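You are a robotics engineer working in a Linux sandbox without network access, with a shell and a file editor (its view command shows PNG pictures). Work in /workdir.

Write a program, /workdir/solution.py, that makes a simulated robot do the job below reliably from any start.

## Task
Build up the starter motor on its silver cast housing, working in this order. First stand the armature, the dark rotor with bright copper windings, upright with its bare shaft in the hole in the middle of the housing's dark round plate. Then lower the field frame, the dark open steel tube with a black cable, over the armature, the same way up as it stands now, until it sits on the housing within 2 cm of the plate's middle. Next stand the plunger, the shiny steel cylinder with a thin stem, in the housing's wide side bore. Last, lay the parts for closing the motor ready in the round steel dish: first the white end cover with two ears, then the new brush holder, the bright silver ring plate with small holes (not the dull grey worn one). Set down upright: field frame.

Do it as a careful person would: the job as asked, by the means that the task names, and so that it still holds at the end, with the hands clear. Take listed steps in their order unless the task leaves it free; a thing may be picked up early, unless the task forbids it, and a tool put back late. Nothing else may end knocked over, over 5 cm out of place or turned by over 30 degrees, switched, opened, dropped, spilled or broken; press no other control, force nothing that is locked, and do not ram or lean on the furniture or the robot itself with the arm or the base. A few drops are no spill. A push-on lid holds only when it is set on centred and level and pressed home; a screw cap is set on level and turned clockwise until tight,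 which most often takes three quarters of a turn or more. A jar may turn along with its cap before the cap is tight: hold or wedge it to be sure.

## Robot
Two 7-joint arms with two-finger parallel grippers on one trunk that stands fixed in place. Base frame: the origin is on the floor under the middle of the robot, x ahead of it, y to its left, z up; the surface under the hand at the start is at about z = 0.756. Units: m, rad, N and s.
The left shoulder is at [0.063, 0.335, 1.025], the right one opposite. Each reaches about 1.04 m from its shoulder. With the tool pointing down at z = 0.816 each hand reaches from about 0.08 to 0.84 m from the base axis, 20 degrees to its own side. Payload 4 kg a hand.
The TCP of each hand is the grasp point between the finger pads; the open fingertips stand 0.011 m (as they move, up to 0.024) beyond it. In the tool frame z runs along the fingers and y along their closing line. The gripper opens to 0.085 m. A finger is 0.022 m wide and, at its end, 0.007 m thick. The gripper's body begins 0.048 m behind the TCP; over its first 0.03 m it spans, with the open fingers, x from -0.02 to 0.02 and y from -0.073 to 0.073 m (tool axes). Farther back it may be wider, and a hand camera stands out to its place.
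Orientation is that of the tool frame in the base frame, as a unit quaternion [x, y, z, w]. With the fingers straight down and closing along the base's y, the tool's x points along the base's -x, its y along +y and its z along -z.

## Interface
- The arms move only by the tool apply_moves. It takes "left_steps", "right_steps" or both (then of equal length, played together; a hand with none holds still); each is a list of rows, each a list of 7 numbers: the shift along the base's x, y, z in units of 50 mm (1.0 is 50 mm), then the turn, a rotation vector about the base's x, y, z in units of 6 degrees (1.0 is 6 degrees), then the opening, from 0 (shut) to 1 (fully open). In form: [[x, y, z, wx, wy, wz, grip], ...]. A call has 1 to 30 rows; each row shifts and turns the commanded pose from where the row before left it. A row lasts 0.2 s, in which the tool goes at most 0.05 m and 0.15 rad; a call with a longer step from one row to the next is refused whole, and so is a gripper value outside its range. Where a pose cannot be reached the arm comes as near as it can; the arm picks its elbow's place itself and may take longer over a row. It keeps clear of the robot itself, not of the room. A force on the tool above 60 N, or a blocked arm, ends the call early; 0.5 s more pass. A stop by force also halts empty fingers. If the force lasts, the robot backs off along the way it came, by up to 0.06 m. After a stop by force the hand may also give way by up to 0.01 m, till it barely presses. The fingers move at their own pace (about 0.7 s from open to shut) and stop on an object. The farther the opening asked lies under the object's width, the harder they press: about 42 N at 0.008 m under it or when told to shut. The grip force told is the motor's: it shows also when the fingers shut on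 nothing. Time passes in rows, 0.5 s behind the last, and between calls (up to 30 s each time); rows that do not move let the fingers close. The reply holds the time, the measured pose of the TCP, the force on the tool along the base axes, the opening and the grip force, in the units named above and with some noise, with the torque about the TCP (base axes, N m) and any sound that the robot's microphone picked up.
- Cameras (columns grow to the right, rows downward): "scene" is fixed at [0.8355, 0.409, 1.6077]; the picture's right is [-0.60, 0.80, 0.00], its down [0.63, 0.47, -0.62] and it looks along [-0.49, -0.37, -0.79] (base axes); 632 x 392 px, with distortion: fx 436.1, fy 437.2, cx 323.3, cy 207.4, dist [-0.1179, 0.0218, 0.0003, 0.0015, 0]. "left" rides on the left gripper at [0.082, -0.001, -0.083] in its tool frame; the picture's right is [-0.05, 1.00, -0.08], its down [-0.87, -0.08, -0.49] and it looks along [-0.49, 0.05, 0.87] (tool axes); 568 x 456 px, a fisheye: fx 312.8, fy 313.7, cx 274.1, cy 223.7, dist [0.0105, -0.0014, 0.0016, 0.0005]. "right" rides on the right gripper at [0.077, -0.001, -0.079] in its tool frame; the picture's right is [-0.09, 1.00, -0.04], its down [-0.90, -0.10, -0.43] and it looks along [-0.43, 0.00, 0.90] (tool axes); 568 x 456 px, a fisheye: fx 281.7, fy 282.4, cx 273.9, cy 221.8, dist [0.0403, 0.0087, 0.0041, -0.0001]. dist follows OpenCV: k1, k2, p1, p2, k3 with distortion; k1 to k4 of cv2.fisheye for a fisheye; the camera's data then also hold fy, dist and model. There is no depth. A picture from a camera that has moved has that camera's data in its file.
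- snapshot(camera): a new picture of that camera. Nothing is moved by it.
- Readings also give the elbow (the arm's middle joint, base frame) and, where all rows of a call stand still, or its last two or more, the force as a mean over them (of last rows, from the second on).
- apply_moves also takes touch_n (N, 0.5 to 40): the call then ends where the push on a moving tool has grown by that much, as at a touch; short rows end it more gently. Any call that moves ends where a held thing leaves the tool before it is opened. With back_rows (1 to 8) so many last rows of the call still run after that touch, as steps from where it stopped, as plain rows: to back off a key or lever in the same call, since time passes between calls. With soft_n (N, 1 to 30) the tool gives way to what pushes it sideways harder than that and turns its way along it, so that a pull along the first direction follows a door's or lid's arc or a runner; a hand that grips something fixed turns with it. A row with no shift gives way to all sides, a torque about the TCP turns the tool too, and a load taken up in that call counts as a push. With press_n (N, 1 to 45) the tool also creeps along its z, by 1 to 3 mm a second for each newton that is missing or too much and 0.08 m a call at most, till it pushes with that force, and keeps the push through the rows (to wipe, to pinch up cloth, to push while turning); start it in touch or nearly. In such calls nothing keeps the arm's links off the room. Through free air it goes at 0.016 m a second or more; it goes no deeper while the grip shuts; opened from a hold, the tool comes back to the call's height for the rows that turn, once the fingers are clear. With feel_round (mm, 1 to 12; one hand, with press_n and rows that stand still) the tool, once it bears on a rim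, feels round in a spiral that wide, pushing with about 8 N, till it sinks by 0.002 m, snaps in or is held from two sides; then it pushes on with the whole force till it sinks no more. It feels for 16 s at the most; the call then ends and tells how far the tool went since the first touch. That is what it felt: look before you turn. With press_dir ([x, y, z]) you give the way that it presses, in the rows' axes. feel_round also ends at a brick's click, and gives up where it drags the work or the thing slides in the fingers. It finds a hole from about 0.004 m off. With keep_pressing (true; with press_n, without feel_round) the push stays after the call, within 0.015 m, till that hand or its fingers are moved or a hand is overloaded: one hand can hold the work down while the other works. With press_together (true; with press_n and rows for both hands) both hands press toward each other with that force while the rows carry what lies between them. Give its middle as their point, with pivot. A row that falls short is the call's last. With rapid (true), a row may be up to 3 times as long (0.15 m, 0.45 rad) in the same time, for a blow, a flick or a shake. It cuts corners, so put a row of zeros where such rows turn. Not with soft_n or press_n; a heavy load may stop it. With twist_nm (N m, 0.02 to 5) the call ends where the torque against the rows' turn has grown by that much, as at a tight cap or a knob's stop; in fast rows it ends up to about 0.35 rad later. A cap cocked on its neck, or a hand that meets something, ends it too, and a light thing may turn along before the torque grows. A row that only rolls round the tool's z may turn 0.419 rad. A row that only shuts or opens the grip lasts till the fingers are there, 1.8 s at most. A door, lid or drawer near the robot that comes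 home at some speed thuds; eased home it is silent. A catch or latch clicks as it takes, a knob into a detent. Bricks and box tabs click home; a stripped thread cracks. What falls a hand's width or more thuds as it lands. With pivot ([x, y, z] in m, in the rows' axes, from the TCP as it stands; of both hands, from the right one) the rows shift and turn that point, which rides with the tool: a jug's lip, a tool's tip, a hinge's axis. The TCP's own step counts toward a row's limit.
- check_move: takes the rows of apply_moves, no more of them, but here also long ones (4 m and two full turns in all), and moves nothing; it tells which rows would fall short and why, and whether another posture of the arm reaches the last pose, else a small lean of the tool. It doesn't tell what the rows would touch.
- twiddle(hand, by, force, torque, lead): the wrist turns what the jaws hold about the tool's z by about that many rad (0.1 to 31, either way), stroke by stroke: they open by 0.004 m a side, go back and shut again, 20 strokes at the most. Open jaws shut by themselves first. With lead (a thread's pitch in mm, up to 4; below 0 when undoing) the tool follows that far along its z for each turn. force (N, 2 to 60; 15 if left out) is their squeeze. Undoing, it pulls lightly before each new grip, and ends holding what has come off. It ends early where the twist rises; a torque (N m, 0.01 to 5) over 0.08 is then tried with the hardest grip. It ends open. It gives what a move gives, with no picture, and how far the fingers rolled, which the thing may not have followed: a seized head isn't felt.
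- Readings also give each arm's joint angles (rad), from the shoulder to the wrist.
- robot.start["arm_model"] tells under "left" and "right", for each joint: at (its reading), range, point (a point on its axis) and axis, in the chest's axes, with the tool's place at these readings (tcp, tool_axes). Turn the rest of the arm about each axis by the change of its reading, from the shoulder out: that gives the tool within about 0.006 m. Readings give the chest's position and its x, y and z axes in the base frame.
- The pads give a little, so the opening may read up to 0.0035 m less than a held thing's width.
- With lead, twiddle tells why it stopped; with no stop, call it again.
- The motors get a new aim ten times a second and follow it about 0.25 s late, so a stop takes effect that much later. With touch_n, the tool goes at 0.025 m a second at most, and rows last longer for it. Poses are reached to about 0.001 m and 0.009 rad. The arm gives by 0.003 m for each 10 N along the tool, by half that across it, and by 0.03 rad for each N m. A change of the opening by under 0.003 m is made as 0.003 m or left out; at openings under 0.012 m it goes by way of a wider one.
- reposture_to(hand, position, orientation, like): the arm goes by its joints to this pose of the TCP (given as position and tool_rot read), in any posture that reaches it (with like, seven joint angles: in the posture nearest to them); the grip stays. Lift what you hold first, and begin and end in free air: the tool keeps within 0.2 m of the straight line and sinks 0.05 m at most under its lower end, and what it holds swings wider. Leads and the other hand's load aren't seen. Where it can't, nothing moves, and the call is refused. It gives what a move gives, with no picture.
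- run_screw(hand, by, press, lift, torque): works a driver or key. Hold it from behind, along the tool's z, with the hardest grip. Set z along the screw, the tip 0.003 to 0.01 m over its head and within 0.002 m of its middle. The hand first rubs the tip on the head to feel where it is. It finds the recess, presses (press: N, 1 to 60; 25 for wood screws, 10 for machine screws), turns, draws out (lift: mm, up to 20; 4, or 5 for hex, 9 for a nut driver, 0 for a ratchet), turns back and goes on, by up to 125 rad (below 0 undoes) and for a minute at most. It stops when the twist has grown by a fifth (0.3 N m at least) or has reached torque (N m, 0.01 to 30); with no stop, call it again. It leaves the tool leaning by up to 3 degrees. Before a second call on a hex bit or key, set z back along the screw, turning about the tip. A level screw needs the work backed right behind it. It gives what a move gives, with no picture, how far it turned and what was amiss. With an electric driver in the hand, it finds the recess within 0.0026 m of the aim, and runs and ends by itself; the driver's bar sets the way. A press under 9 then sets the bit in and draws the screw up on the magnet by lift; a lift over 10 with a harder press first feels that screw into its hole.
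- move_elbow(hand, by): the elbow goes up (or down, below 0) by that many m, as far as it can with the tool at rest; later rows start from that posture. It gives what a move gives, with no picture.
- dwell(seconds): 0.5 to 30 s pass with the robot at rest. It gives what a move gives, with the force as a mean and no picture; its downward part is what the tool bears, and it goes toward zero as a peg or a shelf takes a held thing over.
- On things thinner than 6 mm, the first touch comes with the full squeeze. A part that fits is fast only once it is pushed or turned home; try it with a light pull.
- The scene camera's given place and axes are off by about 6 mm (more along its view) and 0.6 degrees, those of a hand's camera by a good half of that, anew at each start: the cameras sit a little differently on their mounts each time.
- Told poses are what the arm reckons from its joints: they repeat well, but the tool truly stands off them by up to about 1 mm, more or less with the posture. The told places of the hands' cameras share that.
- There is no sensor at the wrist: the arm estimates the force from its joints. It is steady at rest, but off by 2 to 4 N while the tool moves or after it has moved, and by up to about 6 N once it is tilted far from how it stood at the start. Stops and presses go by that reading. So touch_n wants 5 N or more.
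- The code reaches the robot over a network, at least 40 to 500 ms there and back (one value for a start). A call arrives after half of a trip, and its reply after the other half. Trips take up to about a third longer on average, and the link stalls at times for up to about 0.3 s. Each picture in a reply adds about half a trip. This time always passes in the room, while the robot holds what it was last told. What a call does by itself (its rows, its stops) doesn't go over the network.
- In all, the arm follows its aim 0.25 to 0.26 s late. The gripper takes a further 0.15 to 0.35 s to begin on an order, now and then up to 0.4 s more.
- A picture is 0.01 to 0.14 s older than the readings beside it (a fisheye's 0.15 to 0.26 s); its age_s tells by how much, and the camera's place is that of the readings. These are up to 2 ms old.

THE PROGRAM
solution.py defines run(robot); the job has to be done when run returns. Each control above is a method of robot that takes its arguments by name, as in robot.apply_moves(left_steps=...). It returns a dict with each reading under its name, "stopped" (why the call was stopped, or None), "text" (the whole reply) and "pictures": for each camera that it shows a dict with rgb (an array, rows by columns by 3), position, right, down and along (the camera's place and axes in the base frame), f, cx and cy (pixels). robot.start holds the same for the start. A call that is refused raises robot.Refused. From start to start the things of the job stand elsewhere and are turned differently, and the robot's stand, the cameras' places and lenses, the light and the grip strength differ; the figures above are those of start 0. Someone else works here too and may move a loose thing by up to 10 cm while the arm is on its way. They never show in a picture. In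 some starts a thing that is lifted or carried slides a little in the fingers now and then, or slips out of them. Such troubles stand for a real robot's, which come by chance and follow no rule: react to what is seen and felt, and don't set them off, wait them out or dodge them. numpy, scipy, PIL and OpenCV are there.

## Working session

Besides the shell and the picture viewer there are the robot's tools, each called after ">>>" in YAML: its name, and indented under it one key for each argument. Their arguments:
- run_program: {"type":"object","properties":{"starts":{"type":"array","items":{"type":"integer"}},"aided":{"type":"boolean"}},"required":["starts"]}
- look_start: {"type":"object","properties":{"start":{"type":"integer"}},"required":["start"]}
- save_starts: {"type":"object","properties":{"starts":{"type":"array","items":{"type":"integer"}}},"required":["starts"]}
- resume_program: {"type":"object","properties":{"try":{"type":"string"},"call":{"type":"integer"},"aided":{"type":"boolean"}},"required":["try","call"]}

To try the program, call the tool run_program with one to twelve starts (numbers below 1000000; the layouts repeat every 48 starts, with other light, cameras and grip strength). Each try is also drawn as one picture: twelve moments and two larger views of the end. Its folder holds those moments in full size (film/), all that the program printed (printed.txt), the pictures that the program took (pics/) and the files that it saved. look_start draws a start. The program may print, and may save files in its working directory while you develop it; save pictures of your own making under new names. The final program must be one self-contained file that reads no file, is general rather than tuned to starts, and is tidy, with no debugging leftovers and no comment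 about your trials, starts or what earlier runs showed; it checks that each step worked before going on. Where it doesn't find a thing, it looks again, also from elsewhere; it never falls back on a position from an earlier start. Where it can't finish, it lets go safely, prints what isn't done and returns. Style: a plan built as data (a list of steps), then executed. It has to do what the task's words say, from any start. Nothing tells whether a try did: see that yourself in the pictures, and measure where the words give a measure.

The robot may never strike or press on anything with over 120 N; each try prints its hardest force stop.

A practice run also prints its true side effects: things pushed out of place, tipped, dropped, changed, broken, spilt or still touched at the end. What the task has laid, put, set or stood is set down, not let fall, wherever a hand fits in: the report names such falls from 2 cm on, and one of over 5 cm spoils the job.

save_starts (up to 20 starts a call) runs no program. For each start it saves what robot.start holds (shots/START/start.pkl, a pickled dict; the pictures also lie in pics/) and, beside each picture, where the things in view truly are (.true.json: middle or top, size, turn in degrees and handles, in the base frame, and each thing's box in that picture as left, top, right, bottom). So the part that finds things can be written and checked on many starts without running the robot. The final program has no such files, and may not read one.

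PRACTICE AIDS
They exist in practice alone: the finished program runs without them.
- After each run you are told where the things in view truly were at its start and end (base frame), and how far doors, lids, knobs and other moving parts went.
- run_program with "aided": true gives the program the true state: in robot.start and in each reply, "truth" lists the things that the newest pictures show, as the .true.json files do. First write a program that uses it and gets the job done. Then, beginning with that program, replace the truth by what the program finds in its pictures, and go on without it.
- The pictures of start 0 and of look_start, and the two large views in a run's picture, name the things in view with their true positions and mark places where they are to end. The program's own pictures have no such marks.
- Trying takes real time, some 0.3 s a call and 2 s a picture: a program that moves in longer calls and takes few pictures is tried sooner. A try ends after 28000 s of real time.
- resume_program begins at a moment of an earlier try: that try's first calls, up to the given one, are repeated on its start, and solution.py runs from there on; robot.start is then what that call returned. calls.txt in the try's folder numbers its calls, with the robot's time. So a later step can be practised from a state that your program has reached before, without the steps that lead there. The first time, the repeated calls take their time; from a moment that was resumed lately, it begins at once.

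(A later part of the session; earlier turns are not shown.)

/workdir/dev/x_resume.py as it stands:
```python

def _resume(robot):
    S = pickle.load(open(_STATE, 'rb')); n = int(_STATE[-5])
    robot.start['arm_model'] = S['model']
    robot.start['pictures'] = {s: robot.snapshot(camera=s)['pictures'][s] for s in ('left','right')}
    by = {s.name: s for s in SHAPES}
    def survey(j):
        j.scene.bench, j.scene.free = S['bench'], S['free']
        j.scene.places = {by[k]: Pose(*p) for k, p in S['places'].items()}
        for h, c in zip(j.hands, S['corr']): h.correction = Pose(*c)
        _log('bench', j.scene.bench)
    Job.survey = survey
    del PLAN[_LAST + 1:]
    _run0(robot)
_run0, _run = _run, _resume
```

```bash
cd /workdir/dev; wc -l p*.py; cat p4_job.py
```

```text
  256 p1_core.py
  282 p2_vision.py
  313 p3_arms.py
  447 p4_job.py
   72 p9_debug.py
 1370 total


# ---------------------------------------------------------------- the plan

ALL_ROUND = tuple(range(0, 360, 15))


@dataclass(frozen=True)
class Grip:
    """A way to take a part, in mm and degrees.

    The fingers cross the part's axis at height, where it is width across, and reach depth beyond it.
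    They lean from its axis by pitch and may come from any of the sides round it; cost ranks the grips.
    """
    height: float
    width: float
    depth: float
    pitch: float = 0
    sides: tuple = ALL_ROUND
    cost: float = 0

    @property
    def opening(self):
        return min((self.width + 28) * MM, Hand.OPEN)

    def tool(self, side):
        """The tool's pose in the part's frame."""
        crossing = Pose(self.height * MM * UP, attitude(side, self.pitch))
        return Pose(crossing.along(self.depth * MM - fingertip_reach(self.width * MM)), crossing.axes)


@dataclass(frozen=True)
class Step:
    """One part to be brought to its seat, in mm and degrees.

    It is to rest with its foot level above the bench and aside from the seat's axis, tipped by tip
    and turned about its own axis by one of spins. It is lowered from stroke above that; the other
    hand watches if it is a close fit, and a pilot is what has to find a hole first. Where it sticks
    more than proud above its rest, it is shifted by nudge. Once let go, it may be off by slack and lean
    by play. With fork, it has to be balanced between two prongs that come from that thing.
    """
    words: str
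    part: Shape
    seat: Shape
    grips: tuple
    level: float
    stroke: float
    proud: float
    nudge: float
    slack: float
    play: float
    aside: float = 0
    tip: float = 0
    spins: tuple = ALL_ROUND
    close_fit: bool = False
    pilot: Shape = None
    fork: Shape = None

    def goal(self, places, spin=0):
        seat = places[self.seat].at
        across = Pose(seat, turn(UP, bearing(places[self.fork].at - seat) if self.fork else -60))
        return across @ Pose(np.array([self.aside, 0, self.level]) * MM, turn([0, 1, 0], self.tip) @ turn(UP, spin))

    def error(self, places):
        """How far the part is off its goal, as a multiple of what is allowed."""
        goal, pose = self.goal(places), places[self.part]
        return max(length(pose.at - goal.at) / MM / self.slack, angle_between(pose.z, goal.z) / self.play)


PLAN = [
    Step("stand the armature in the hole of the housing's plate", ARMATURE, PLATE,
         grips=(Grip(184, 31.6, 10), Grip(185, 31.6, 7, -25, cost=2),
                Grip(118, 57, 14, -55, cost=3), Grip(118, 57, 14, -75, cost=3)),
         level=40, stroke=48, proud=4.5, nudge=0.6, slack=12, play=6, close_fit=True, pilot=SHAFT),
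    Step("lower the field frame over the armature", FRAME, PLATE,
         grips=(Grip(105, 77, 10, -48, (*range(-50, 51, 10), *range(160, 201, 10))),
                Grip(116, 77, 10, -33, (*range(-40, 41, 10), *range(140, 221, 10)), cost=1)),
         level=82, stroke=180, proud=3, nudge=1, slack=15, play=8, close_fit=True),
    Step("stand the plunger in the side bore", PLUNGER, BORE,
         grips=tuple(Grip(71, 22.6, depth, way * pitch, (0, 180), cost=0.5 * (way > 0))
                     for depth, pitch in ((1.4, 45), (3, 55), (4.6, 65), (6.2, 75)) for way in (-1, 1)),
         level=18.5, stroke=68, proud=4, nudge=1, slack=8, play=8, spins=(0, 180), close_fit=True, fork=PLATE),
    Step("lay the end cover in the dish", COVER, DISH,
         grips=(Grip(31, 36, 6, 0, (0, 90, 180, 270)), Grip(33, 36, 2.5, -20, cost=1), Grip(33, 36, 1.5, -35, cost=1.5)),
         level=14, stroke=45, proud=6, nudge=3, slack=12, play=8, aside=-21,
         spins=(75, 90, 105, 255, 270, 285)),
    Step("lay the new brush holder in the dish", HOLDER, DISH,
         grips=(Grip(17, 75, 13), Grip(17, 75, 9, -25, cost=2)),
         level=36, stroke=45, proud=12, nudge=3, slack=18, play=28, aside=22, tip=32),
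]

SURVEY = [(0.42, 0.20, 1.08, 140, 0), (0.58, 0.06, 1.06, 90, -25), (0.66, 0.15, 1.18, 10, -35),
          (0.50, 0.15, 1.06, 10, 0), (0.58, 0.42, 1.08, -10, -25), (0.50, 0.45, 1.09, -70, 5),
          (0.45, 0.30, 1.07, -130, 10)]
HOVER = 0.065 * UP
HEADROOM = 25  # mm, for a part that slides or swings in the fingers while it is carried
NUDGES = [size * heading(137.5 * count) for count, size in enumerate((0, 1, 1, 1, 1.5, 1.5, 2, 2))]
ATTEMPTS = 6


# ---------------------------------------------------------------- doing it

class Job:
    """Carries out the steps with both hands."""

    def __init__(self, robot):
        readings = dict(robot.start)
        self.hands = left, right = Hand(robot, "left", readings), Hand(robot, "right", readings)
        left.other, right.other = right, left
        self.scene = Scene(self.hands)
        self.tried = []  # tool poses at which the fingers have gone for a part before

    def travel(self, hand, goal, onward=(), least=0.005):
        """Takes the hand to goal, if a way is free and it can go onward from there; tells whether it did."""
        route = self.scene.route(hand, goal, least)
        if not route or not hand.reaches(*route, *onward):
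            return False
        hand.go(*route, speed=0.1 if hand.part else 0.22)
        return True

    def withdraw(self, *hands):
        for hand in sorted(hands, key=lambda hand: -hand.pose.at[2]):
            if not hand.at_home:
                self.travel(hand, hand.home, least=-0.015)
                hand.unwind()

    # Looking

    def survey(self):
        """Looks the bench over with both hands, calibrates their cameras and finds the things."""
        scene, views = self.scene, []
        for hand in self.hands:
            self.withdraw(hand.other)
            for x, y, z, yaw, pitch in SURVEY:
                hand.go(Pose(np.array([x, hand.sign * y, z]), attitude(-hand.sign * yaw, pitch)), speed=0.24)
                views.append(hand.look())
        offsets, points = adjust_bundle(views)
        for view, offset in zip(views, offsets):
            view.pose = view.told @ small_motion(offset)
        for hand in self.hands:
            hand.correction = small_motion(offsets[[view.side == hand.side for view in views]].mean(0))
        heights = points[np.abs(points[:, 2] - np.median(points[:, 2])) < 0.004, 2]
        scene.bench = np.median(heights)
        chart = Chart(views, *WORK_AREA)
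        for shape in SHAPES:
            scene.spot(shape, chart)
        levels = [fit(shape, pose, views, LEVEL, scene.others(shape))[0].at[2]
                  for shape, pose in scene.places.items() if pose.z[2] > 0.9]
        lift = np.median([scene.bench, *levels]) - scene.bench
        scene.bench += lift
        for shape, pose in scene.others():
            scene.note(shape, fit(shape, pose.shifted(lift * UP), views, on_bench(pose), scene.others(shape))[0])

    def watch(self, hand, target, *ways):
        """Brings the camera, if it can, to where it sees target well, looking along one of the level ways."""
        options, patch = [], target + 0.02 * heading(np.arange(0, 360, 60))
        for yaw, pitch, distance in product(range(0, 360, 30), (-85, -70, -55, -40, 0, 20), (0.26, 0.32, 0.4, 0.5)):
            pose = hand.aiming(target, attitude(yaw, pitch), distance)
            cost = self.scene.cost(hand, pose, Hand.OPEN)
            if cost < np.inf and pose.at[2] > self.scene.bench + 0.17 and self.scene.room(hand, pose) > 0.025:
                camera = pose @ hand.mount
                blocked = np.any([hidden(*thing, patch, camera.at) for thing in self.scene.places.items()], 0)
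                askew = min(length(camera.z - unit(way - UP)) for way in ways)
                options.append((cost + 8 * distance + 4 * askew ** 2 + 4 * blocked.mean(), pose))
        hand.opening = Hand.OPEN
        for _, pose in sorted(options, key=lambda option: option[0])[:12]:
            if self.travel(hand, pose):
                return

    def search(self, shape, loose=()):
        """Looks for a missing thing: where it was last, then round about."""
        scene, free = self.scene, [hand for hand in self.hands if not hand.part]
        last = scene.missed[shape].along(shape.height / 2)[:2] if shape in scene.missed else np.mean(WORK_AREA, 0)
        patches = sorted(product((0.42, 0.68, 0.9), np.linspace(-0.54, 0.54, 5)), key=lambda at: length(at - last))
        for middle in np.array([last, *patches[:8 if shape in scene.missed else None]]):
            hand, views = min(free, key=lambda hand: length(hand.shoulder[:2] - middle)), []
            self.withdraw(*(other for other in free if other is not hand))
            for way in heading(bearing(hand.shoulder[:2] - middle) + np.array([-90, 0, 90])):
                self.watch(hand, np.append(middle, scene.bench + 0.05), 0.6 * way)
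                views.append(hand.look())
            chart = Chart(views, middle - 0.24, middle + 0.24)
            perched = [] if not loose or shape.can_lie else [
                leant for level in (0.014, 0.035) for pose in chart.standing(shape, scene.bench + level, 2)
                for leant in leanings(shape, pose, (15, 30))]
            if scene.spot(shape, chart, [*loose, *perched]):
                return
        raise Trouble(f"the {shape.name} is nowhere to be seen")

    def confirm(self, shape, views):
        """Makes sure that the thing is still where it was noted, and notes its place more exactly."""
        before = self.scene.places[shape]
        pose, share = fit(shape, before, views, on_bench(before), self.scene.others(shape))
        if share < LIKELY:
            self.scene.forget(*(HOUSING if shape in HOUSING else [shape]))
            raise Trouble(f"the {shape.name} is not where it was")
        self.scene.note(shape, pose)

    def measure_hold(self, hand, views):
        """Finds how the part sits in the fingers now: it may have slid or swung between them."""
        tool, part = hand.pose, hand.load
        swings = np.degrees(0.012 / hand.part.height) * np.arange(-6, 7)
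        found = []
        for slide, angle in product((0, 0.006, 0.012, 0.018), np.unique(swings.clip(-30, 30))):
            start = part.turned(turn(tool.axes[:, 1], angle), tool.at).shifted(-slide * UP)
            pose, share = fit(hand.part, start, views, PINCHED, self.scene.others(hand.part), tool.axes)
            found.append((share - 4 * length(pose.at - part.at), pose))
        share, pose = max(found, key=lambda item: item[0])
        if share > LIKELY:
            hand.hold = tool.inverse() @ pose

    def seatings(self, step):
        """The poses that the part may have taken in its seat."""
        goal = step.goal(self.scene.places)
        last = self.scene.missed.get(step.part, goal)
        goal = Pose(goal.at, swing(last.z, goal.z) @ last.axes)
        shifts = [] if step.close_fit else 0.007 * heading(np.arange(0, 360, 60))
        return [pose for shift in (0, *shifts) for pose in leanings(step.part, goal.shifted(shift), (7, 14))]

    # Choosing

    def placings(self, step, hand, hold, opening):
        """The spins with which the hand can bring the part, held so, to its seat; the best first."""
        scene, options = self.scene, []
        later = [scene.places[shape].along(shape.height / 2)[:2] for other in PLAN[PLAN.index(step) + 1:]
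                 for shape in (other.part, other.seat) if shape in scene.places and shape is not step.seat]
        skip = (step.part,) if step.close_fit else (step.part, step.seat)
        for spin in step.spins:
            goal = step.goal(scene.places, spin)
            tool = goal @ hold.inverse()
            cost = scene.cost(hand, tool, opening, skip, 0.75 * step.part.weight)
            if cost < np.inf and hand.strain(tool.shifted((step.stroke + HEADROOM) * MM * UP)).max() < 1:
                cost += 12 * tool.axes[2, 1] ** 2
                if later and step.part.lumps:
                    overhang = cdist(later, goal.balls(step.part.lumps)[:, :2]).min(1)
                    cost += 12 * np.sum(np.maximum(1 - overhang / 0.13, 0) ** 2)
                options.append((cost, spin))
        return sorted(options)

    def grips(self, step):
        """Hand, grip, tool pose on the part and spin at its seat, for all ways to do the step; the best first."""
        place, options = self.scene.places[step.part], []
        for hand, grip in product(self.hands, step.grips):
            for tool in map(grip.tool, grip.sides):
                cost = grip.cost + self.scene.cost(hand, place @ tool, grip.opening, (step.part,), step.part.weight)
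                cost += sum(3 for pose in self.tried if pose.near(place @ tool, 0.02, 12))
                if cost < np.inf and hand.strain((place @ tool).shifted(HOVER)).max() < 1:
                    options += [(cost + more, hand, grip, tool, spin)
                                for more, spin in self.placings(step, hand, tool.inverse(), grip.opening)[:3]]
        return [option[1:] for option in sorted(options, key=lambda option: option[0])]

    # Handling

    def approach(self, step):
        """Brings a hand to above the part; gives the hand, its grip and the tool's pose on the part."""
        self.withdraw(*self.hands)
        for hand, grip, tool, spin in self.grips(step)[:30]:
            take, put = self.scene.places[step.part] @ tool, step.goal(self.scene.places, spin) @ tool
            hover, hand.opening = take.shifted(HOVER), grip.opening
            if self.travel(hand, hover, onward=(take, hover, put.shifted(step.stroke * MM * UP), put)):
                return hand, grip, tool
        raise Trouble(f"neither hand can take the {step.part.name} where it is")

    def take(self, step):
        hand, grip, tool = self.approach(step)
        self.confirm(step.part, [hand.look()])
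        goal, hand.grip = self.scene.places[step.part] @ tool, grip
        self.tried.append(goal)
        hand.go(goal.shifted(0.75 * HOVER), speed=0.06)
        if hand.feel(goal, force=10):
            raise Trouble(f"the fingers met something on their way to the {step.part.name}")
        hand.go(goal, speed=0.02)
        hand.set_opening((grip.width + 6) * MM)
        hand.set_opening((grip.width - 15) * MM)
        if abs(hand.width / MM - grip.width) > 4:
            raise Trouble(f"the fingers did not close on the {step.part.name}")
        hand.hold = hand.pose.inverse() @ self.scene.places[step.part]
        hand.go(hand.pose.shifted(0.03 * UP), speed=0.025)
        hand.part, hand.source = step.part, self.scene.places.pop(step.part)
        if not hand.holds:
            raise Trouble(f"the {step.part.name} did not come along")
        return hand

    def centre(self, hand, goal, tolerance):
        """Brings the foot of the held part to goal, correcting what the arm misses by."""
        hand.go(goal @ hand.hold.inverse(), speed=0.04)
        for _ in range(5):
            miss = (goal.at - hand.load.at) * [1, 1, 0]
            if length(miss) < tolerance:
                break
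            hand.go(hand.pose.shifted(miss), speed=0.02)

    def sight(self, step, hand):
        """Measures anew where the seat is and how the part is held over it."""
        views = [hand.look()] + ([hand.other.look()] if step.close_fit else [])
        self.confirm(step.seat, views)
        self.scene.anchor(views, step.seat)
        self.measure_hold(hand, views)
        if step.pilot:
            axes = turn(UP, bearing(hand.load.at - views[1].pose.at))
            pose, share = fit(step.pilot, hand.load, views[1:], SIDEWAYS, self.scene.others(step.part), axes)
            if share > LIKELY:
                hand.hold = hand.pose.inverse() @ pose

    def line_up(self, step, hand, spin):
        """Brings the held part to straight above its goal, by sight; gives that goal."""
        for _ in range(3):
            self.sight(step, hand)
            goal, part = step.goal(self.scene.places, spin), hand.load
            self.centre(hand, goal.shifted(step.stroke * MM * UP), 0.5 * MM if step.close_fit else MM)
            if part.near(goal.at_height(part.at[2]), 0.005, 2.5):
                break
        return goal

    def bring(self, step, hand):
        """Carries the held part to above its seat; gives the spin that it has there."""
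        for _, spin in self.placings(step, hand, hand.hold, hand.grip.opening):
            tool = step.goal(self.scene.places, spin) @ hand.hold.inverse()
            if self.travel(hand, tool.shifted((step.stroke + HEADROOM) * MM * UP), onward=[tool]):
                hand.claims = [tool, tool.shifted(HOVER)]
                return spin
        raise Trouble(f"the {step.part.name} cannot be brought to the {step.seat.name}")

    def lower(self, hand, level):
        """Lowers the held part till it rests; gives how far its foot is above level then."""
        for above, speed in ((6 * MM, 0.02), (-8 * MM, 0.006)):
            way = hand.load.at[2] - level - above
            if way > 0 and hand.feel(hand.pose.shifted(-way * UP), 6, speed):
                return hand.load.at[2] - level
        raise Trouble(f"the {hand.part.name} finds nothing to rest on")

    def lean_in(self, hand, over):
        """Finds the hole under a held shaft: leant, so that its low edge dips in and the hole's wall centres it.

        It slides along the other hand's line of sight, where that hand cannot tell how far off it is.
        """
        way = heading(bearing(over.at - hand.other.pose(hand.other.mount.at)))
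        self.centre(hand, over.turned(turn(np.cross(UP, way), 11), over.at).shifted(-2.5 * MM * way), 0.5 * MM)
        hand.feel(hand.pose.shifted(-12 * MM * UP), 6, speed=0.006)
        hand.go(hand.pose.shifted(7 * MM * way), speed=0.006)
        hand.go(over.at_height(hand.load.at[2] - MM) @ hand.hold.inverse(), speed=0.03)

    def put(self, step, hand):
        spin = self.bring(step, hand)
        goal = step.goal(self.scene.places, spin)
        if step.close_fit:
            self.watch(hand.other, (hand.load.at + goal.at) / 2, hand.pose.axes[:, 1], -hand.pose.axes[:, 1])
        for tries, nudge in enumerate(NUDGES):
            outside = hand.load.at[2] > goal.at[2] + 0.85 * step.stroke * MM
            if outside:
                goal = self.line_up(step, hand, spin)
            aim = goal.shifted(step.nudge * MM * nudge).at_height(hand.load.at[2])
            if outside and step.pilot:
                self.lean_in(hand, aim)
            elif tries:
                self.centre(hand, aim, 0.5 * MM)
            if self.lower(hand, goal.at[2]) < step.proud * (1 if tries < 5 else 2.5) * MM:
                return
            hand.go(hand.pose.shifted(8 * MM * UP), speed=0.02)
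        raise Trouble(f"the {step.part.name} does not go down into its seat")

    def balance(self, step, hand):
        """Sets the part down anew till it stays up between eased fingers, each time more to where it sank."""
        squeeze, across = hand.opening, hand.pose.axes[:, 1]
        goal = Pose(step.goal(self.scene.places).at, swing(hand.load.z, UP) @ hand.load.axes)
        for _ in range(10):
            self.centre(hand, goal.shifted(6 * MM * UP), 0.4 * MM)
            self.lower(hand, goal.at[2])
            before = hand.look()
            hand.set_opening(hand.width + 7 * MM, rows=9)
            sag = before.drift(hand.look(), hand.load.along(0.8 * step.part.height), step.part.radius) @ across
            if abs(sag) < 2.2 * MM:
                return
            hand.set_opening(squeeze)
            goal = goal.shifted(((hand.load.at - goal.at) @ across / 2 + 0.7 * MM * np.sign(sag)) * across)

    def release(self, hand):
        """Opens the fingers, first by a little, and lifts them clear."""
        if hand.part:
            self.scene.missed[hand.part] = hand.load
        opening, hand.part, hand.grip, hand.claims = max(hand.grip.opening, hand.width + 0.02), None, None, []
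        hand.set_opening(hand.width + 0.004)
        hand.set_opening(opening)
        hand.go(hand.pose.shifted(HOVER), speed=0.06)

    def find(self, step):
        """Finds whatever has gone missing."""
        held = [hand.part for hand in self.hands]
        for shape in (*HOUSING, *self.scene.missed, step.seat):
            if shape is not step.part and shape not in self.scene.places:
                self.search(shape)
        if step.part not in (*self.scene.places, *held):
            self.search(step.part, self.seatings(step))

    def attempt(self, step):
        self.withdraw(*(hand for hand in self.hands if not hand.part))
        hand = next((hand for hand in self.hands if hand.part), None) or self.take(step)
        self.put(step, hand)
        if step.fork:
            self.balance(step, hand)
        self.release(hand)
        views = [hand.look() for hand in self.hands if not hand.at_home]
        self.scene.anchor(views, step.seat)
        self.scene.settle(step.part, views, loose=self.seatings(step), least=LIKELY)

    def carry_out(self, step):
        """Works at the step till the part is neatly in its seat or, after some attempts, in it at all."""
        for count in range(ATTEMPTS + 1):
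            try:
                self.find(step)
                if step.part in self.scene.places and step.error(self.scene.places) < (1 if count < 3 else 3.5):
                    self.scene.seats[step.part] = step.seat
                    return
                if count < ATTEMPTS:
                    self.attempt(step)
            except Trouble as trouble:
                print(f"{step.words}: {trouble}")
                for hand in self.hands:
                    if hand.grip and not hand.holds:
                        self.release(hand)
        raise Trouble(f"it did not work in {ATTEMPTS} attempts")

    def clear(self):
        """Sets down what is still held, where it came from, and takes the hands away."""
        for hand in self.hands:
            if hand.part:
                self.withdraw(hand.other)
                self.travel(hand, (hand.source @ hand.hold.inverse()).shifted(HOVER), least=-0.015)
                self.lower(hand, hand.source.at[2])
                self.release(hand)
        self.withdraw(*self.hands)


def run(robot):
    job, open_steps = Job(robot), list(PLAN)
    try:
        job.survey()
        while open_steps:
            job.carry_out(open_steps[0])
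            print("done:", open_steps.pop(0).words)
    except Trouble as trouble:
        print("giving up:", trouble)
    try:
        job.clear()
    except Trouble as trouble:
        print("the hands are not clear:", trouble)
    for step in open_steps:
        print("not done:", step.words)
```

```bash
cd /workdir/dev; cat p3_arms.py; cat p9_debug.py; cat sum.sh moves.sh resume.sh
```

```text
# ---------------------------------------------------------------- arms

def fingertip_reach(width):
    """How far the fingertips stand beyond the TCP at this opening."""
    return 0.024 - 0.013 * (width / Hand.OPEN) ** 2.5


def gripper_bodies(width):
    """Corners of the gripper's convex pieces in the tool frame, at this opening."""
    half, tip = width / 2, fingertip_reach(width)
    finger = list(product((-0.013, 0.013), (half - 0.002, half + 0.012), (tip - 0.04, tip + 0.002)))
    knuckle = list(product((-0.015, 0.015), (half, half + 0.029), (tip - 0.06, tip - 0.039)))
    link = [(x, y, z) for x in (-0.02, 0.02)
            for y, z in ((half, tip - 0.041), (half + 0.014, tip - 0.04), (0.004, -0.085), (0.076, -0.085))]
    palm = list(product((-0.034, 0.034), (-0.04, 0.04), (-0.09, -0.068)))
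    return [np.array(piece) * [1, side, 1] for piece in (finger, knuckle, link, palm) for side in (1, -1)]


def hand_balls(width):
    """Balls (mm, tool frame) that cover the gripper at this opening, its camera and the wrist."""
    half, tip = width / 2 / MM, fingertip_reach(width) / MM
    finger = [(7, half + 4, tip - 4, 4), (5, half + 6, tip - 20, 7), (7, half + 12, tip - 46, 13)]
    return ([(sx * x, sy * y, z, r) for x, y, z, r in finger for sx in (1, -1) for sy in (1, -1)]
            + [(0, side * (0.6 * half + 28), -62, 21) for side in (1, -1)]
            + [(0, 0, -108, 43), (0, 0, -160, 47), (0, 0, -210, 47), (0, 0, -260, 50),
               (80, 0, -88, 25), (60, 0, -125, 30), (60, 0, -180, 48)])


class Hand:
    """One arm with its gripper, its camera and the part that it holds."""

    OPEN = 0.085
    ROW_TIME = 0.2

    def __init__(self, robot, side, readings):
        self.robot, self.side, self.readings = robot, side, readings
        chest = Pose(np.array(readings["chest position"]), np.array(readings["chest axes"]).T)
        model = readings["arm_model"][side]
        joints = chest([*model["point"][1::2], model["tcp"]])
        self.shoulder, self.links = joints[0], np.linalg.norm(np.diff(joints, axis=0), axis=1)
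        self.sign = np.sign(self.shoulder[1])
        self.home = Pose(self.shoulder + [0.33, 0.2 * self.sign, 0.11], attitude(0))
        self.mount = self.pose.inverse() @ View(readings["pictures"][side], side).told
        self.correction = Pose(np.zeros(3))
        self.opening = self.OPEN
        self.other = None  # the other hand
        self.part = None  # the shape that it holds
        self.grip = None  # how it took that part
        self.source = None  # where that part was before
        self.hold = None  # that part's pose in the tool frame
        self.claims = []  # tool poses that the other hand has to leave room for

    def read(self, name):
        return np.array(self.readings[f"{self.side}_{name}"], float)

    @property
    def pose(self):
        return Pose(self.read("position"), Rotation.from_quat(self.read("tool_rot")).as_matrix())

    @property
    def width(self):
        return max(float(self.read("gripper_width")), 0.0)

    @property
    def holds(self):
        return bool(self.part) and self.width > self.opening + 0.003

    @property
    def load(self):
        """The pose of the part that it holds."""
        return self.pose @ self.hold

    @property
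    def at_home(self):
        return length(self.pose.at - self.home.at) < 0.02

    def look(self):
        picture = self.robot.snapshot(camera=self.side)["pictures"][self.side]
        view = View(picture, self.side, self.correction)
        for corners in gripper_bodies(self.width):
            view.blank(self.pose(corners))
        view.blank_balls(self.other.balls())
        return view

    def aiming(self, target, axes, distance):
        """The tool pose at which the camera has target in the middle of its picture."""
        return Pose(target - axes @ self.mount.along(distance), axes)

    def joints(self, pose):
        """Where the elbow, held high, and the wrist are with the tool at this pose."""
        upper, fore, hand = self.links
        wrist = pose.along(-hand)
        span, way = length(wrist - self.shoulder), unit(wrist - self.shoulder)
        ahead = (span ** 2 + upper ** 2 - fore ** 2) / (2 * span)
        return self.shoulder + ahead * way + np.sqrt(max(upper ** 2 - ahead ** 2, 1e-4)) * unit(UP - way[2] * way), wrist

    def balls(self, pose=None, width=None):
        """Balls that cover the whole arm: as it stands, or with the tool at this pose and opening."""
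        elbow, wrist = self.joints(pose) if pose else (self.read("elbow"), self.pose.along(-self.links[2]))
        arm = [*np.linspace(wrist, elbow, 4), *np.linspace(elbow, self.shoulder, 5)[1:], self.shoulder - 0.1 * UP]
        return np.vstack([(pose or self.pose).balls(hand_balls(width or self.width)), [(*at, 0.062) for at in arm]])

    def strain(self, pose, weight=0):
        """How near to their limits (1) the stretch, the wrist's bend and twist and the shoulder's torque are."""
        elbow, wrist = self.joints(pose)
        forearm, reach = wrist - elbow, wrist - self.shoulder
        twist = angle_between(np.cross(reach, UP), swing(pose.z, forearm) @ pose.axes[:, 1])
        levers = (np.array([elbow, wrist, pose.at]) - self.shoulder) @ heading(bearing(reach))
        torque = levers @ [19.5, 19.5, 10.8 + weight]
        return np.abs([length(reach) - 0.495, angle_between(forearm, pose.z), twist, torque]) / [0.23, 114, 165, 35.5]

    def coordinates(self, pose):
        """Position, lean and yaw, such that going straight between two keeps the wrist in range."""
        lean = swing(-UP, pose.z)
        outward = bearing(pose.along(-0.15) - self.shoulder)
        yaw = outward + wrap(bearing((lean.T @ pose.axes)[:, 0]) - outward)
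        return np.concatenate([pose.at, Rotation.from_matrix(lean).as_rotvec(degrees=True), [yaw]])

    def between(self, start, goal, step, turn_step, eased=False):
        """Poses on the way to goal, at most step (m) and turn_step (degrees) apart."""
        first = self.coordinates(start)
        way = self.coordinates(goal) - first
        count = max(length(way[:3]) / step, length(way[3:]) / turn_step)
        paces = np.ones(max(int(np.ceil(count)), 1))
        if eased and count > 0.4:
            paces = np.concatenate([[0.5], paces[1:], [0.5]])
        return [Pose(c[:3], Rotation.from_rotvec(c[3:6], degrees=True).as_matrix() @ attitude(c[6]))
                for c in first + np.outer(np.cumsum(paces) / paces.sum(), way)]

    def rows(self, goals, step, turn_step, eased):
        rows, last = [], self.pose
        for goal in goals:
            for here in self.between(last, goal, step, turn_step, eased):
                spin = Rotation.from_matrix(here.axes @ last.axes.T).as_rotvec(degrees=True)
                rows.append([*((here.at - last.at) / 0.05).tolist(), *(spin / 6).tolist(), self.opening / self.OPEN])
                last = here
        return rows

    def still(self, count):
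        return [[0.0] * 6 + [self.opening / self.OPEN]] * count

    def play(self, rows, **options):
        """Runs the rows; gives why they were stopped, if they were."""
        for first in range(0, len(rows), 30):
            try:
                reply = self.robot.apply_moves(**{f"{self.side}_steps": rows[first:first + 30]}, **options)
            except self.robot.Refused as refusal:
                raise Trouble(f"a move was refused: {refusal}") from refusal
            self.readings.update(reply)
            if self.part and not self.holds and np.any(np.array(rows)[:, :6]):
                raise Trouble(f"the {self.part.name} has slipped from the fingers")
            if reply["stopped"]:
                return reply["stopped"]
        return None

    def reaches(self, *goals):
        step = 0.04
        while len(rows := self.rows(goals, step, 300 * step, eased=False)) > 30:
            step *= 1.3
        try:
            reply = self.robot.check_move(**{f"{self.side}_steps": rows})
        except self.robot.Refused:
            return False
        return f"{self.side} hand would fall short" not in reply

    def go(self, *goals, speed=0.2):
        """Moves through free air and makes sure of arriving."""
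        for way in (goals, goals[-1:], goals[-1:]):
            rows = self.rows(way, speed * self.ROW_TIME, min(8.0, 3.0 + 25 * speed), eased=True)
            if stopped := self.play(rows + self.still(2)):
                raise Trouble(stopped)
            if self.pose.near(goals[-1], 0.005, 4):
                return
            if not self.pose.near(goals[-1], 0.025, 45):
                break
        raise Trouble(f"the {self.side} arm fell short of its aim")

    def feel(self, goal, force, speed=0.02):
        """Moves slowly till something pushes back with that force; tells whether something did."""
        return bool(self.play(self.rows([goal], speed * self.ROW_TIME, 1.0, eased=False), touch_n=force))

    def unwind(self):
        """Brings the arm home in its plain posture, by its joints, if it is not there or they have wandered."""
        outward = np.radians(bearing(self.home.at - self.shoulder))
        plain = np.array([-outward, 0.15, 0, 1.4, 0, 1.6, outward])
        if not self.at_home:
            self.play(self.rows([self.pose.at_height(self.home.at[2])], 0.02, 8, eased=True) + self.still(2))
        if self.pose.at[2] < self.home.at[2] - 0.06:
            raise Trouble(f"the {self.side} arm does not come clear")
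        if not self.at_home or np.abs(self.read("joint angles") - plain).max() > 0.6:
            with suppress(self.robot.Refused):
                self.readings.update(self.robot.reposture_to(
                    hand=self.side, position=self.home.at.tolist(), like=plain.tolist(),
                    orientation=Rotation.from_matrix(self.home.axes).as_quat().tolist()))

    def set_opening(self, width, rows=4):
        self.opening = float(np.clip(width, 0.0, self.OPEN))
        self.play(self.still(rows))


# ---------------------------------------------------------------- the bench and what is on it

WORK_AREA = (0.28, -0.72), (1.0, 0.68)


class Scene:
    """The bench and the things of the job, as they were last seen."""

    CLUTTER_HEIGHT = 0.27

    def __init__(self, hands):
        self.hands = hands
        self.bench = 0.756
        self.places = {}
        self.missed = {}  # where the things that have gone missing were before
        self.seats = {}  # what the parts that are in place rest in
        self.free = np.zeros(2)  # the stretch of y that the job takes up; clutter may stand beyond it

    def others(self, *shapes):
        """All things but these, resting or held, with their poses."""
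        loads = {hand.part: hand.load for hand in self.hands if hand.part}
        return [(shape, pose) for shape, pose in {**self.places, **loads}.items() if shape not in shapes]

    def note(self, shape, pose):
        """Notes where the thing is; what rests in it has come along."""
        before = self.missed.pop(shape, self.places.get(shape))
        for part, seat in self.seats.items():
            if seat is shape and part in self.places:
                self.places[part] = self.places[part].shifted(pose.at - before.at)
        self.places[shape] = pose
        self.free = np.array([min(self.free[0], pose.at[1] - 0.14), max(self.free[1], pose.at[1] + 0.14)])

    def forget(self, *shapes):
        self.missed.update({shape: self.places.pop(shape) for shape in shapes if shape in self.places})

    def settle(self, shape, views, resting=(), loose=(), least=SURE):
        """Notes the part at the best of the poses, on the bench or anyhow, if the views bear it out."""
        others = self.others(shape)
        found = [fit(shape, pose, views, on_bench(pose), others) for pose in resting]
        found += [(pose, share - 0.04) for pose, share in (fit(shape, pose, views, LOOSE, others) for pose in loose)]
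        found = [(pose, share) for pose, share in found if share > least]
        if shape is HOLDER:
            face = 0.028 * heading(np.arange(0, 360, 10)) + HOLDER.height * UP
            found = [(pose, share + np.ma.median(tones(pose(face), views, others))) for pose, share in found]
        if found:
            pose = max(found, key=lambda item: item[1])[0]
            self.note(shape, face_lugs(shape, pose, views, others) if shape.lugs and resting else pose)
        return bool(found)

    def anchor(self, views, shape):
        """Shifts each view so that it shows this thing just where it is noted."""
        for view in views:
            seen, share = fit(shape, self.places[shape], [view], STANDING, [*self.others(shape), *self.missed.items()])
            if share > SURE:
                view.pose = view.pose.shifted(self.places[shape].at - seen.at)

    def spot(self, shape, chart, loose=()):
        """Looks for the part all over the chart, and notes it if it is there."""
        poses = chart.standing(shape, self.bench) if shape.marks else []
        poses += chart.lying(shape, self.bench) if shape.can_lie else []
        if shape is BORE and PLATE in self.places:
            poses = [p for p in poses if abs(length(p.at - self.places[PLATE].at) - BORE_FROM_PLATE) < 0.01]
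        return self.settle(shape, chart.views, poses, loose)

    def gaps(self, hand, balls, skip=()):
        """How far each ball is from the bench, the parts, the other arm and where unknown things may stand.

        That is to both sides of the job, and anywhere while a thing is missing.
        """
        points, (x, y, z), other = balls[:, :3], balls[:, :3].T, hand.other
        arms = [other.balls(pose) + [0, 0, 0, 0.02] for pose in (None, *other.claims)]
        lumps = np.vstack([pose.balls(shape.lumps) for shape, pose in self.places.items()] + arms)
        inside = np.zeros_like(y) if self.missed else np.minimum(y - self.free[0], self.free[1] - y)
        unknown = np.max([inside, WORK_AREA[0][0] - x, z - self.bench - self.CLUTTER_HEIGHT, balls[:, 3] + 0.008], 0)
        gaps = [z - self.bench, (cdist(points, lumps[:, :3]) - lumps[:, 3]).min(1), unknown]
        gaps += [distances(shape, pose, points) for shape, pose in self.places.items() if shape not in skip]
        return np.min(gaps, 0) - balls[:, 3]

    def cost(self, hand, pose, width, skip=(), weight=0):
        """How awkward this tool pose is; infinite where it is out of reach or touches anything but skip."""
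        strain = hand.strain(pose, weight)
        if strain.max() > 1:
            return np.inf
        balls = hand.balls(pose, width)
        gaps = self.gaps(hand, balls, skip)
        if gaps.min() < 0:
            return np.inf
        effort = np.sum(0.3 * strain ** 2 + 2 * strain ** 8) + 30 * max(strain[3] - 0.94, 0)
        return effort + np.sum(np.maximum(1 - gaps / balls[:, 3], 0) ** 2)

    def room(self, hand, pose):
        """The least gap round the arm and its load at this pose; below 0 where it is out of reach."""
        if hand.strain(pose).max() > 1.03:
            return -1.0
        balls = [hand.balls(pose, max(hand.opening, hand.width))]
        if hand.part:
            rims = [(*point[:2], z, 10) for radius, *ends in hand.part.solids for z in ends
                    for point in radius * heading(np.arange(0, 360, 45))]
            balls.append((pose @ hand.hold).balls([*rims, *hand.part.lumps]))
        return self.gaps(hand, np.vstack(balls)).min()

    def route(self, hand, goal, least=0.005):
        """The lowest way to goal that keeps the arm and its load well clear of everything."""
        start, routes = hand.pose, []
        for z in np.arange(min(start.at[2], goal.at[2], self.bench + 0.4), self.bench + 0.52, 0.025):
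            ends = [pose.at_height(max(z, pose.at[2])) for pose in (start, goal)]
            routes.append((min(self.room(hand, pose) for pose in hand.between(*ends, 0.02, 8)), [*ends, goal]))
            if routes[-1][0] > 0.02:
                break
        room, route = max(routes, key=lambda item: item[0])
        return route if room > least else None


# ---- development logging
import pickle, time as _time, traceback
np.set_printoptions(precision=1, suppress=True, linewidth=200)
_LOG = open('log.txt', 'w'); _D = {'views': [], 'job': None}
def _log(*a):
    j = _D['job']; print(f"{j.hands[0].readings['t']:6.1f}" if j else '', *a, file=_LOG, flush=True)
def _p(p): return f"{p.at*1000} z{p.z*57.3} x{bearing(p.axes[:,0]):.0f}"
_N = {'armature': 'armature', 'field frame': 'field frame', 'plunger': 'solenoid plunger', 'end cover': 'end cover', 'brush holder': 'brush holder', 'dish': 'steel parts dish', 'housing': 'field frame seat', 'side bore': 'drive housing'}
def _truth(*shapes):
    T = {t['name']: t for t in _D['job'].hands[0].readings.get('truth', [])}
    for s in shapes:
        if _N[s.name] in T: _log('      TRUTH', *[v for k, v in T[_N[s.name]].items() if k in ('name', 'centre', 'top', 'yaw', 'tilt', 'foot_top_z')])
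def _wrap(owner, name, after=None, before=None):
    f = getattr(owner, name, None) if owner else globals().get(name)
    if f is None: return
    def g(*a, **k):
        if before: before(*a, **k)
        t = _time.process_time(); r = f(*a, **k); _D['dt'] = _time.process_time() - t
        if after: after(r, *a, **k)
        return r
    setattr(owner, name, g) if owner else globals().__setitem__(name, g)
_FITS = []
def _shares(shape):
    s = sorted((round(q, 2) for sh, q in _FITS if sh is shape), reverse=True)[:6]; _FITS.clear(); return s
def _look(v, h):
    v.n = len(_D['views']); j = _D['job']
    _D['views'].append((v, {s.name: (p.at, p.axes) for s, p in j.scene.others()}))
    _log('   look', v.n, h.side)
def _play(r, h, rows, **k):
    snd = [h.readings.pop(x) for x in list(h.readings) if 'sound' in x or 'heard' in x]
    _log('      ', h.side[0], len(rows), 'T' if k else ' ', _p(h.pose), 'F', h.read('wrist_force'), f'w{h.width*1000:.1f} e{length(h.joints(h.pose)[0]-h.read("elbow"))*100:.0f}/{(h.read("elbow")[2]-.756)*100:.0f}', ('foot ' + _p(h.pose @ h.hold)) if h.part else '', ('touch' if 'as was asked' in r else r) if r else '', *snd)
_wrap(Job, '__init__', lambda r, j, robot: _D.update(job=j))
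_wrap(None, 'fit', lambda r, sh, *a, **k: _FITS.append((sh, r[1])))
_wrap(None, 'adjust_bundle', lambda r, V: _log('bundle', len(r[1]), r[0][:7].mean(0)*1000, r[0][7:].mean(0)*1000))
_wrap(Hand, 'look', _look)
_wrap(View, 'drift', lambda r, *a: (_log('   drift', r * 1000), _truth(PLUNGER)))
_wrap(Hand, 'play', _play)
_wrap(Hand, 'reaches', lambda r, h, *g: r or _log('   NOREACH', h.side, _p(g[-1]), h.strain(g[-1])*100, _D['why'][:260]))
_wrap(Scene, 'route', lambda r, s, h, g, *a: r or _log('   NOROUTE', h.side, _p(g)))
_wrap(Job, 'survey', lambda r, j: _log('bench', j.scene.bench))
_wrap(Job, 'search', None, lambda j, sh, *a: _log('SEARCH', sh.name))
_wrap(Job, 'confirm', lambda r, j, sh, *a: (_log('   confirm', sh.name, _shares(sh), (j.scene.places[sh].at - _D['b'].at)*1000), _truth(sh)), lambda j, sh, *a: (_FITS.clear(), _D.update(b=j.scene.places[sh])))
_wrap(Job, 'measure_hold', lambda r, j, h, v: (_log('   hold', _p(_D['b']), '->', _p(h.hold), _shares(h.part)), _truth(h.part)), lambda j, h, v: (_FITS.clear(), _D.update(b=h.hold)))
_wrap(Job, 'sight', lambda r, j, st, h: st.pilot and _log('   pilot', h.load.at*1000 - (h.pose @ _D['h']).at*1000, _shares(SHAFT), 'seat', j.scene.places[PLATE].at*1000))
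_wrap(Job, 'measure_hold', lambda r, j, h, v: _D.update(h=h.hold))
_wrap(Hand, 'unwind', lambda r, h: _log('   look unwind', h.side, _D['q'].astype(int), np.degrees(h.read('joint angles')).astype(int)), lambda h: _D.update(q=np.degrees(h.read('joint angles'))))
_wrap(Scene, 'settle', lambda r, s, sh, *a, **k: (_log('settle', sh.name, r and _p(s.places[sh]), _shares(sh), f"{_D['dt']:.1f}s"), _truth(sh)), lambda *a, **k: _FITS.clear())
_wrap(Step, 'error', lambda r, st, pl: r < 6 and _log('ERROR', st.part.name, round(r, 2)))
def _save(j, st):
    n = PLAN.index(st); _log('STEP', n, st.part.name, 'call', _D['calls'])
    pickle.dump(dict(bench=j.scene.bench, free=j.scene.free, places={s.name: (p.at, p.axes) for s, p in j.scene.others()}, corr=[(h.correction.at, h.correction.axes) for h in j.hands], model=j.hands[0].readings['arm_model'], t=j.hands[0].readings['t']), open(f'state{n}.pkl', 'wb'))
_wrap(Job, 'carry_out', None, _save)
_wrap(Job, 'approach', lambda r, j, st: _log('GRIP', st.part.name, r[0].side, r[1].height, r[1].pitch, _p(j.scene.places[st.part] @ r[2]), f"{_D['dt']:.1f}s"))
_wrap(Trouble, '__init__', lambda r, e, *a: _log('TROUBLE', *a, *[h.load.at * 1000 for h in _D['job'].hands if h.part], [round(q, 2) for _, q in _FITS[-1:]]))
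_run = run
class _Counted:
    def __init__(s, r): s._r = r; _D['calls'] = 0
    def __getattr__(s, n):
        f = getattr(s._r, n)
        if n in ('start', 'Refused'): return f
        def g(**k): _D['calls'] += 1; r = f(**k); _D['why'] = ' '.join(str(r.get('text')).split()); return r
        return g
def run(robot):
    try:
        _run(_Counted(robot))
    except Exception:
        _log(traceback.format_exc()); print(traceback.format_exc()[-600:])
    finally:
        _log('END')
        pickle.dump({'bench': _D['job'].scene.bench, 'views': [(v.side, v.pose.at, v.pose.axes, np.packbits(v.clear > .5), pl) for v, pl in _D['views']]}, open('views.pkl', 'wb'))
#!/bin/sh
# sum.sh RUN_startS : key lines
grep -v '^ *[0-9.]* *[lr] ' /workdir/runs/$1/log.txt | awk '/bench/{p=1} p' | grep -v "look${2:-\\|TRUTH}" | sed 's/  */ /g; s/\[ /[/g' | cut -c1-150
#!/bin/sh
# moves.sh RUN t0 t1
awk -v a=$2 -v b=$3 '$1>=a && $1<=b' /workdir/runs/$1/log.txt | sed 's/  */ /g; s/\[ /[/g; s/ \([lr] [0-9]* T*\) *\[.* F\(.*foot\)/ \1 F\2/' | cut -c1-150
#!/bin/sh
# resume.sh RUN step laststep
cd /workdir/dev; ./build.sh p9_debug.py x_resume.py; echo "_STATE, _LAST = '/workdir/runs/$1/state$2.pkl', $3" >> ../solution.py; grep "STEP $2" ../runs/$1/log.txt
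```

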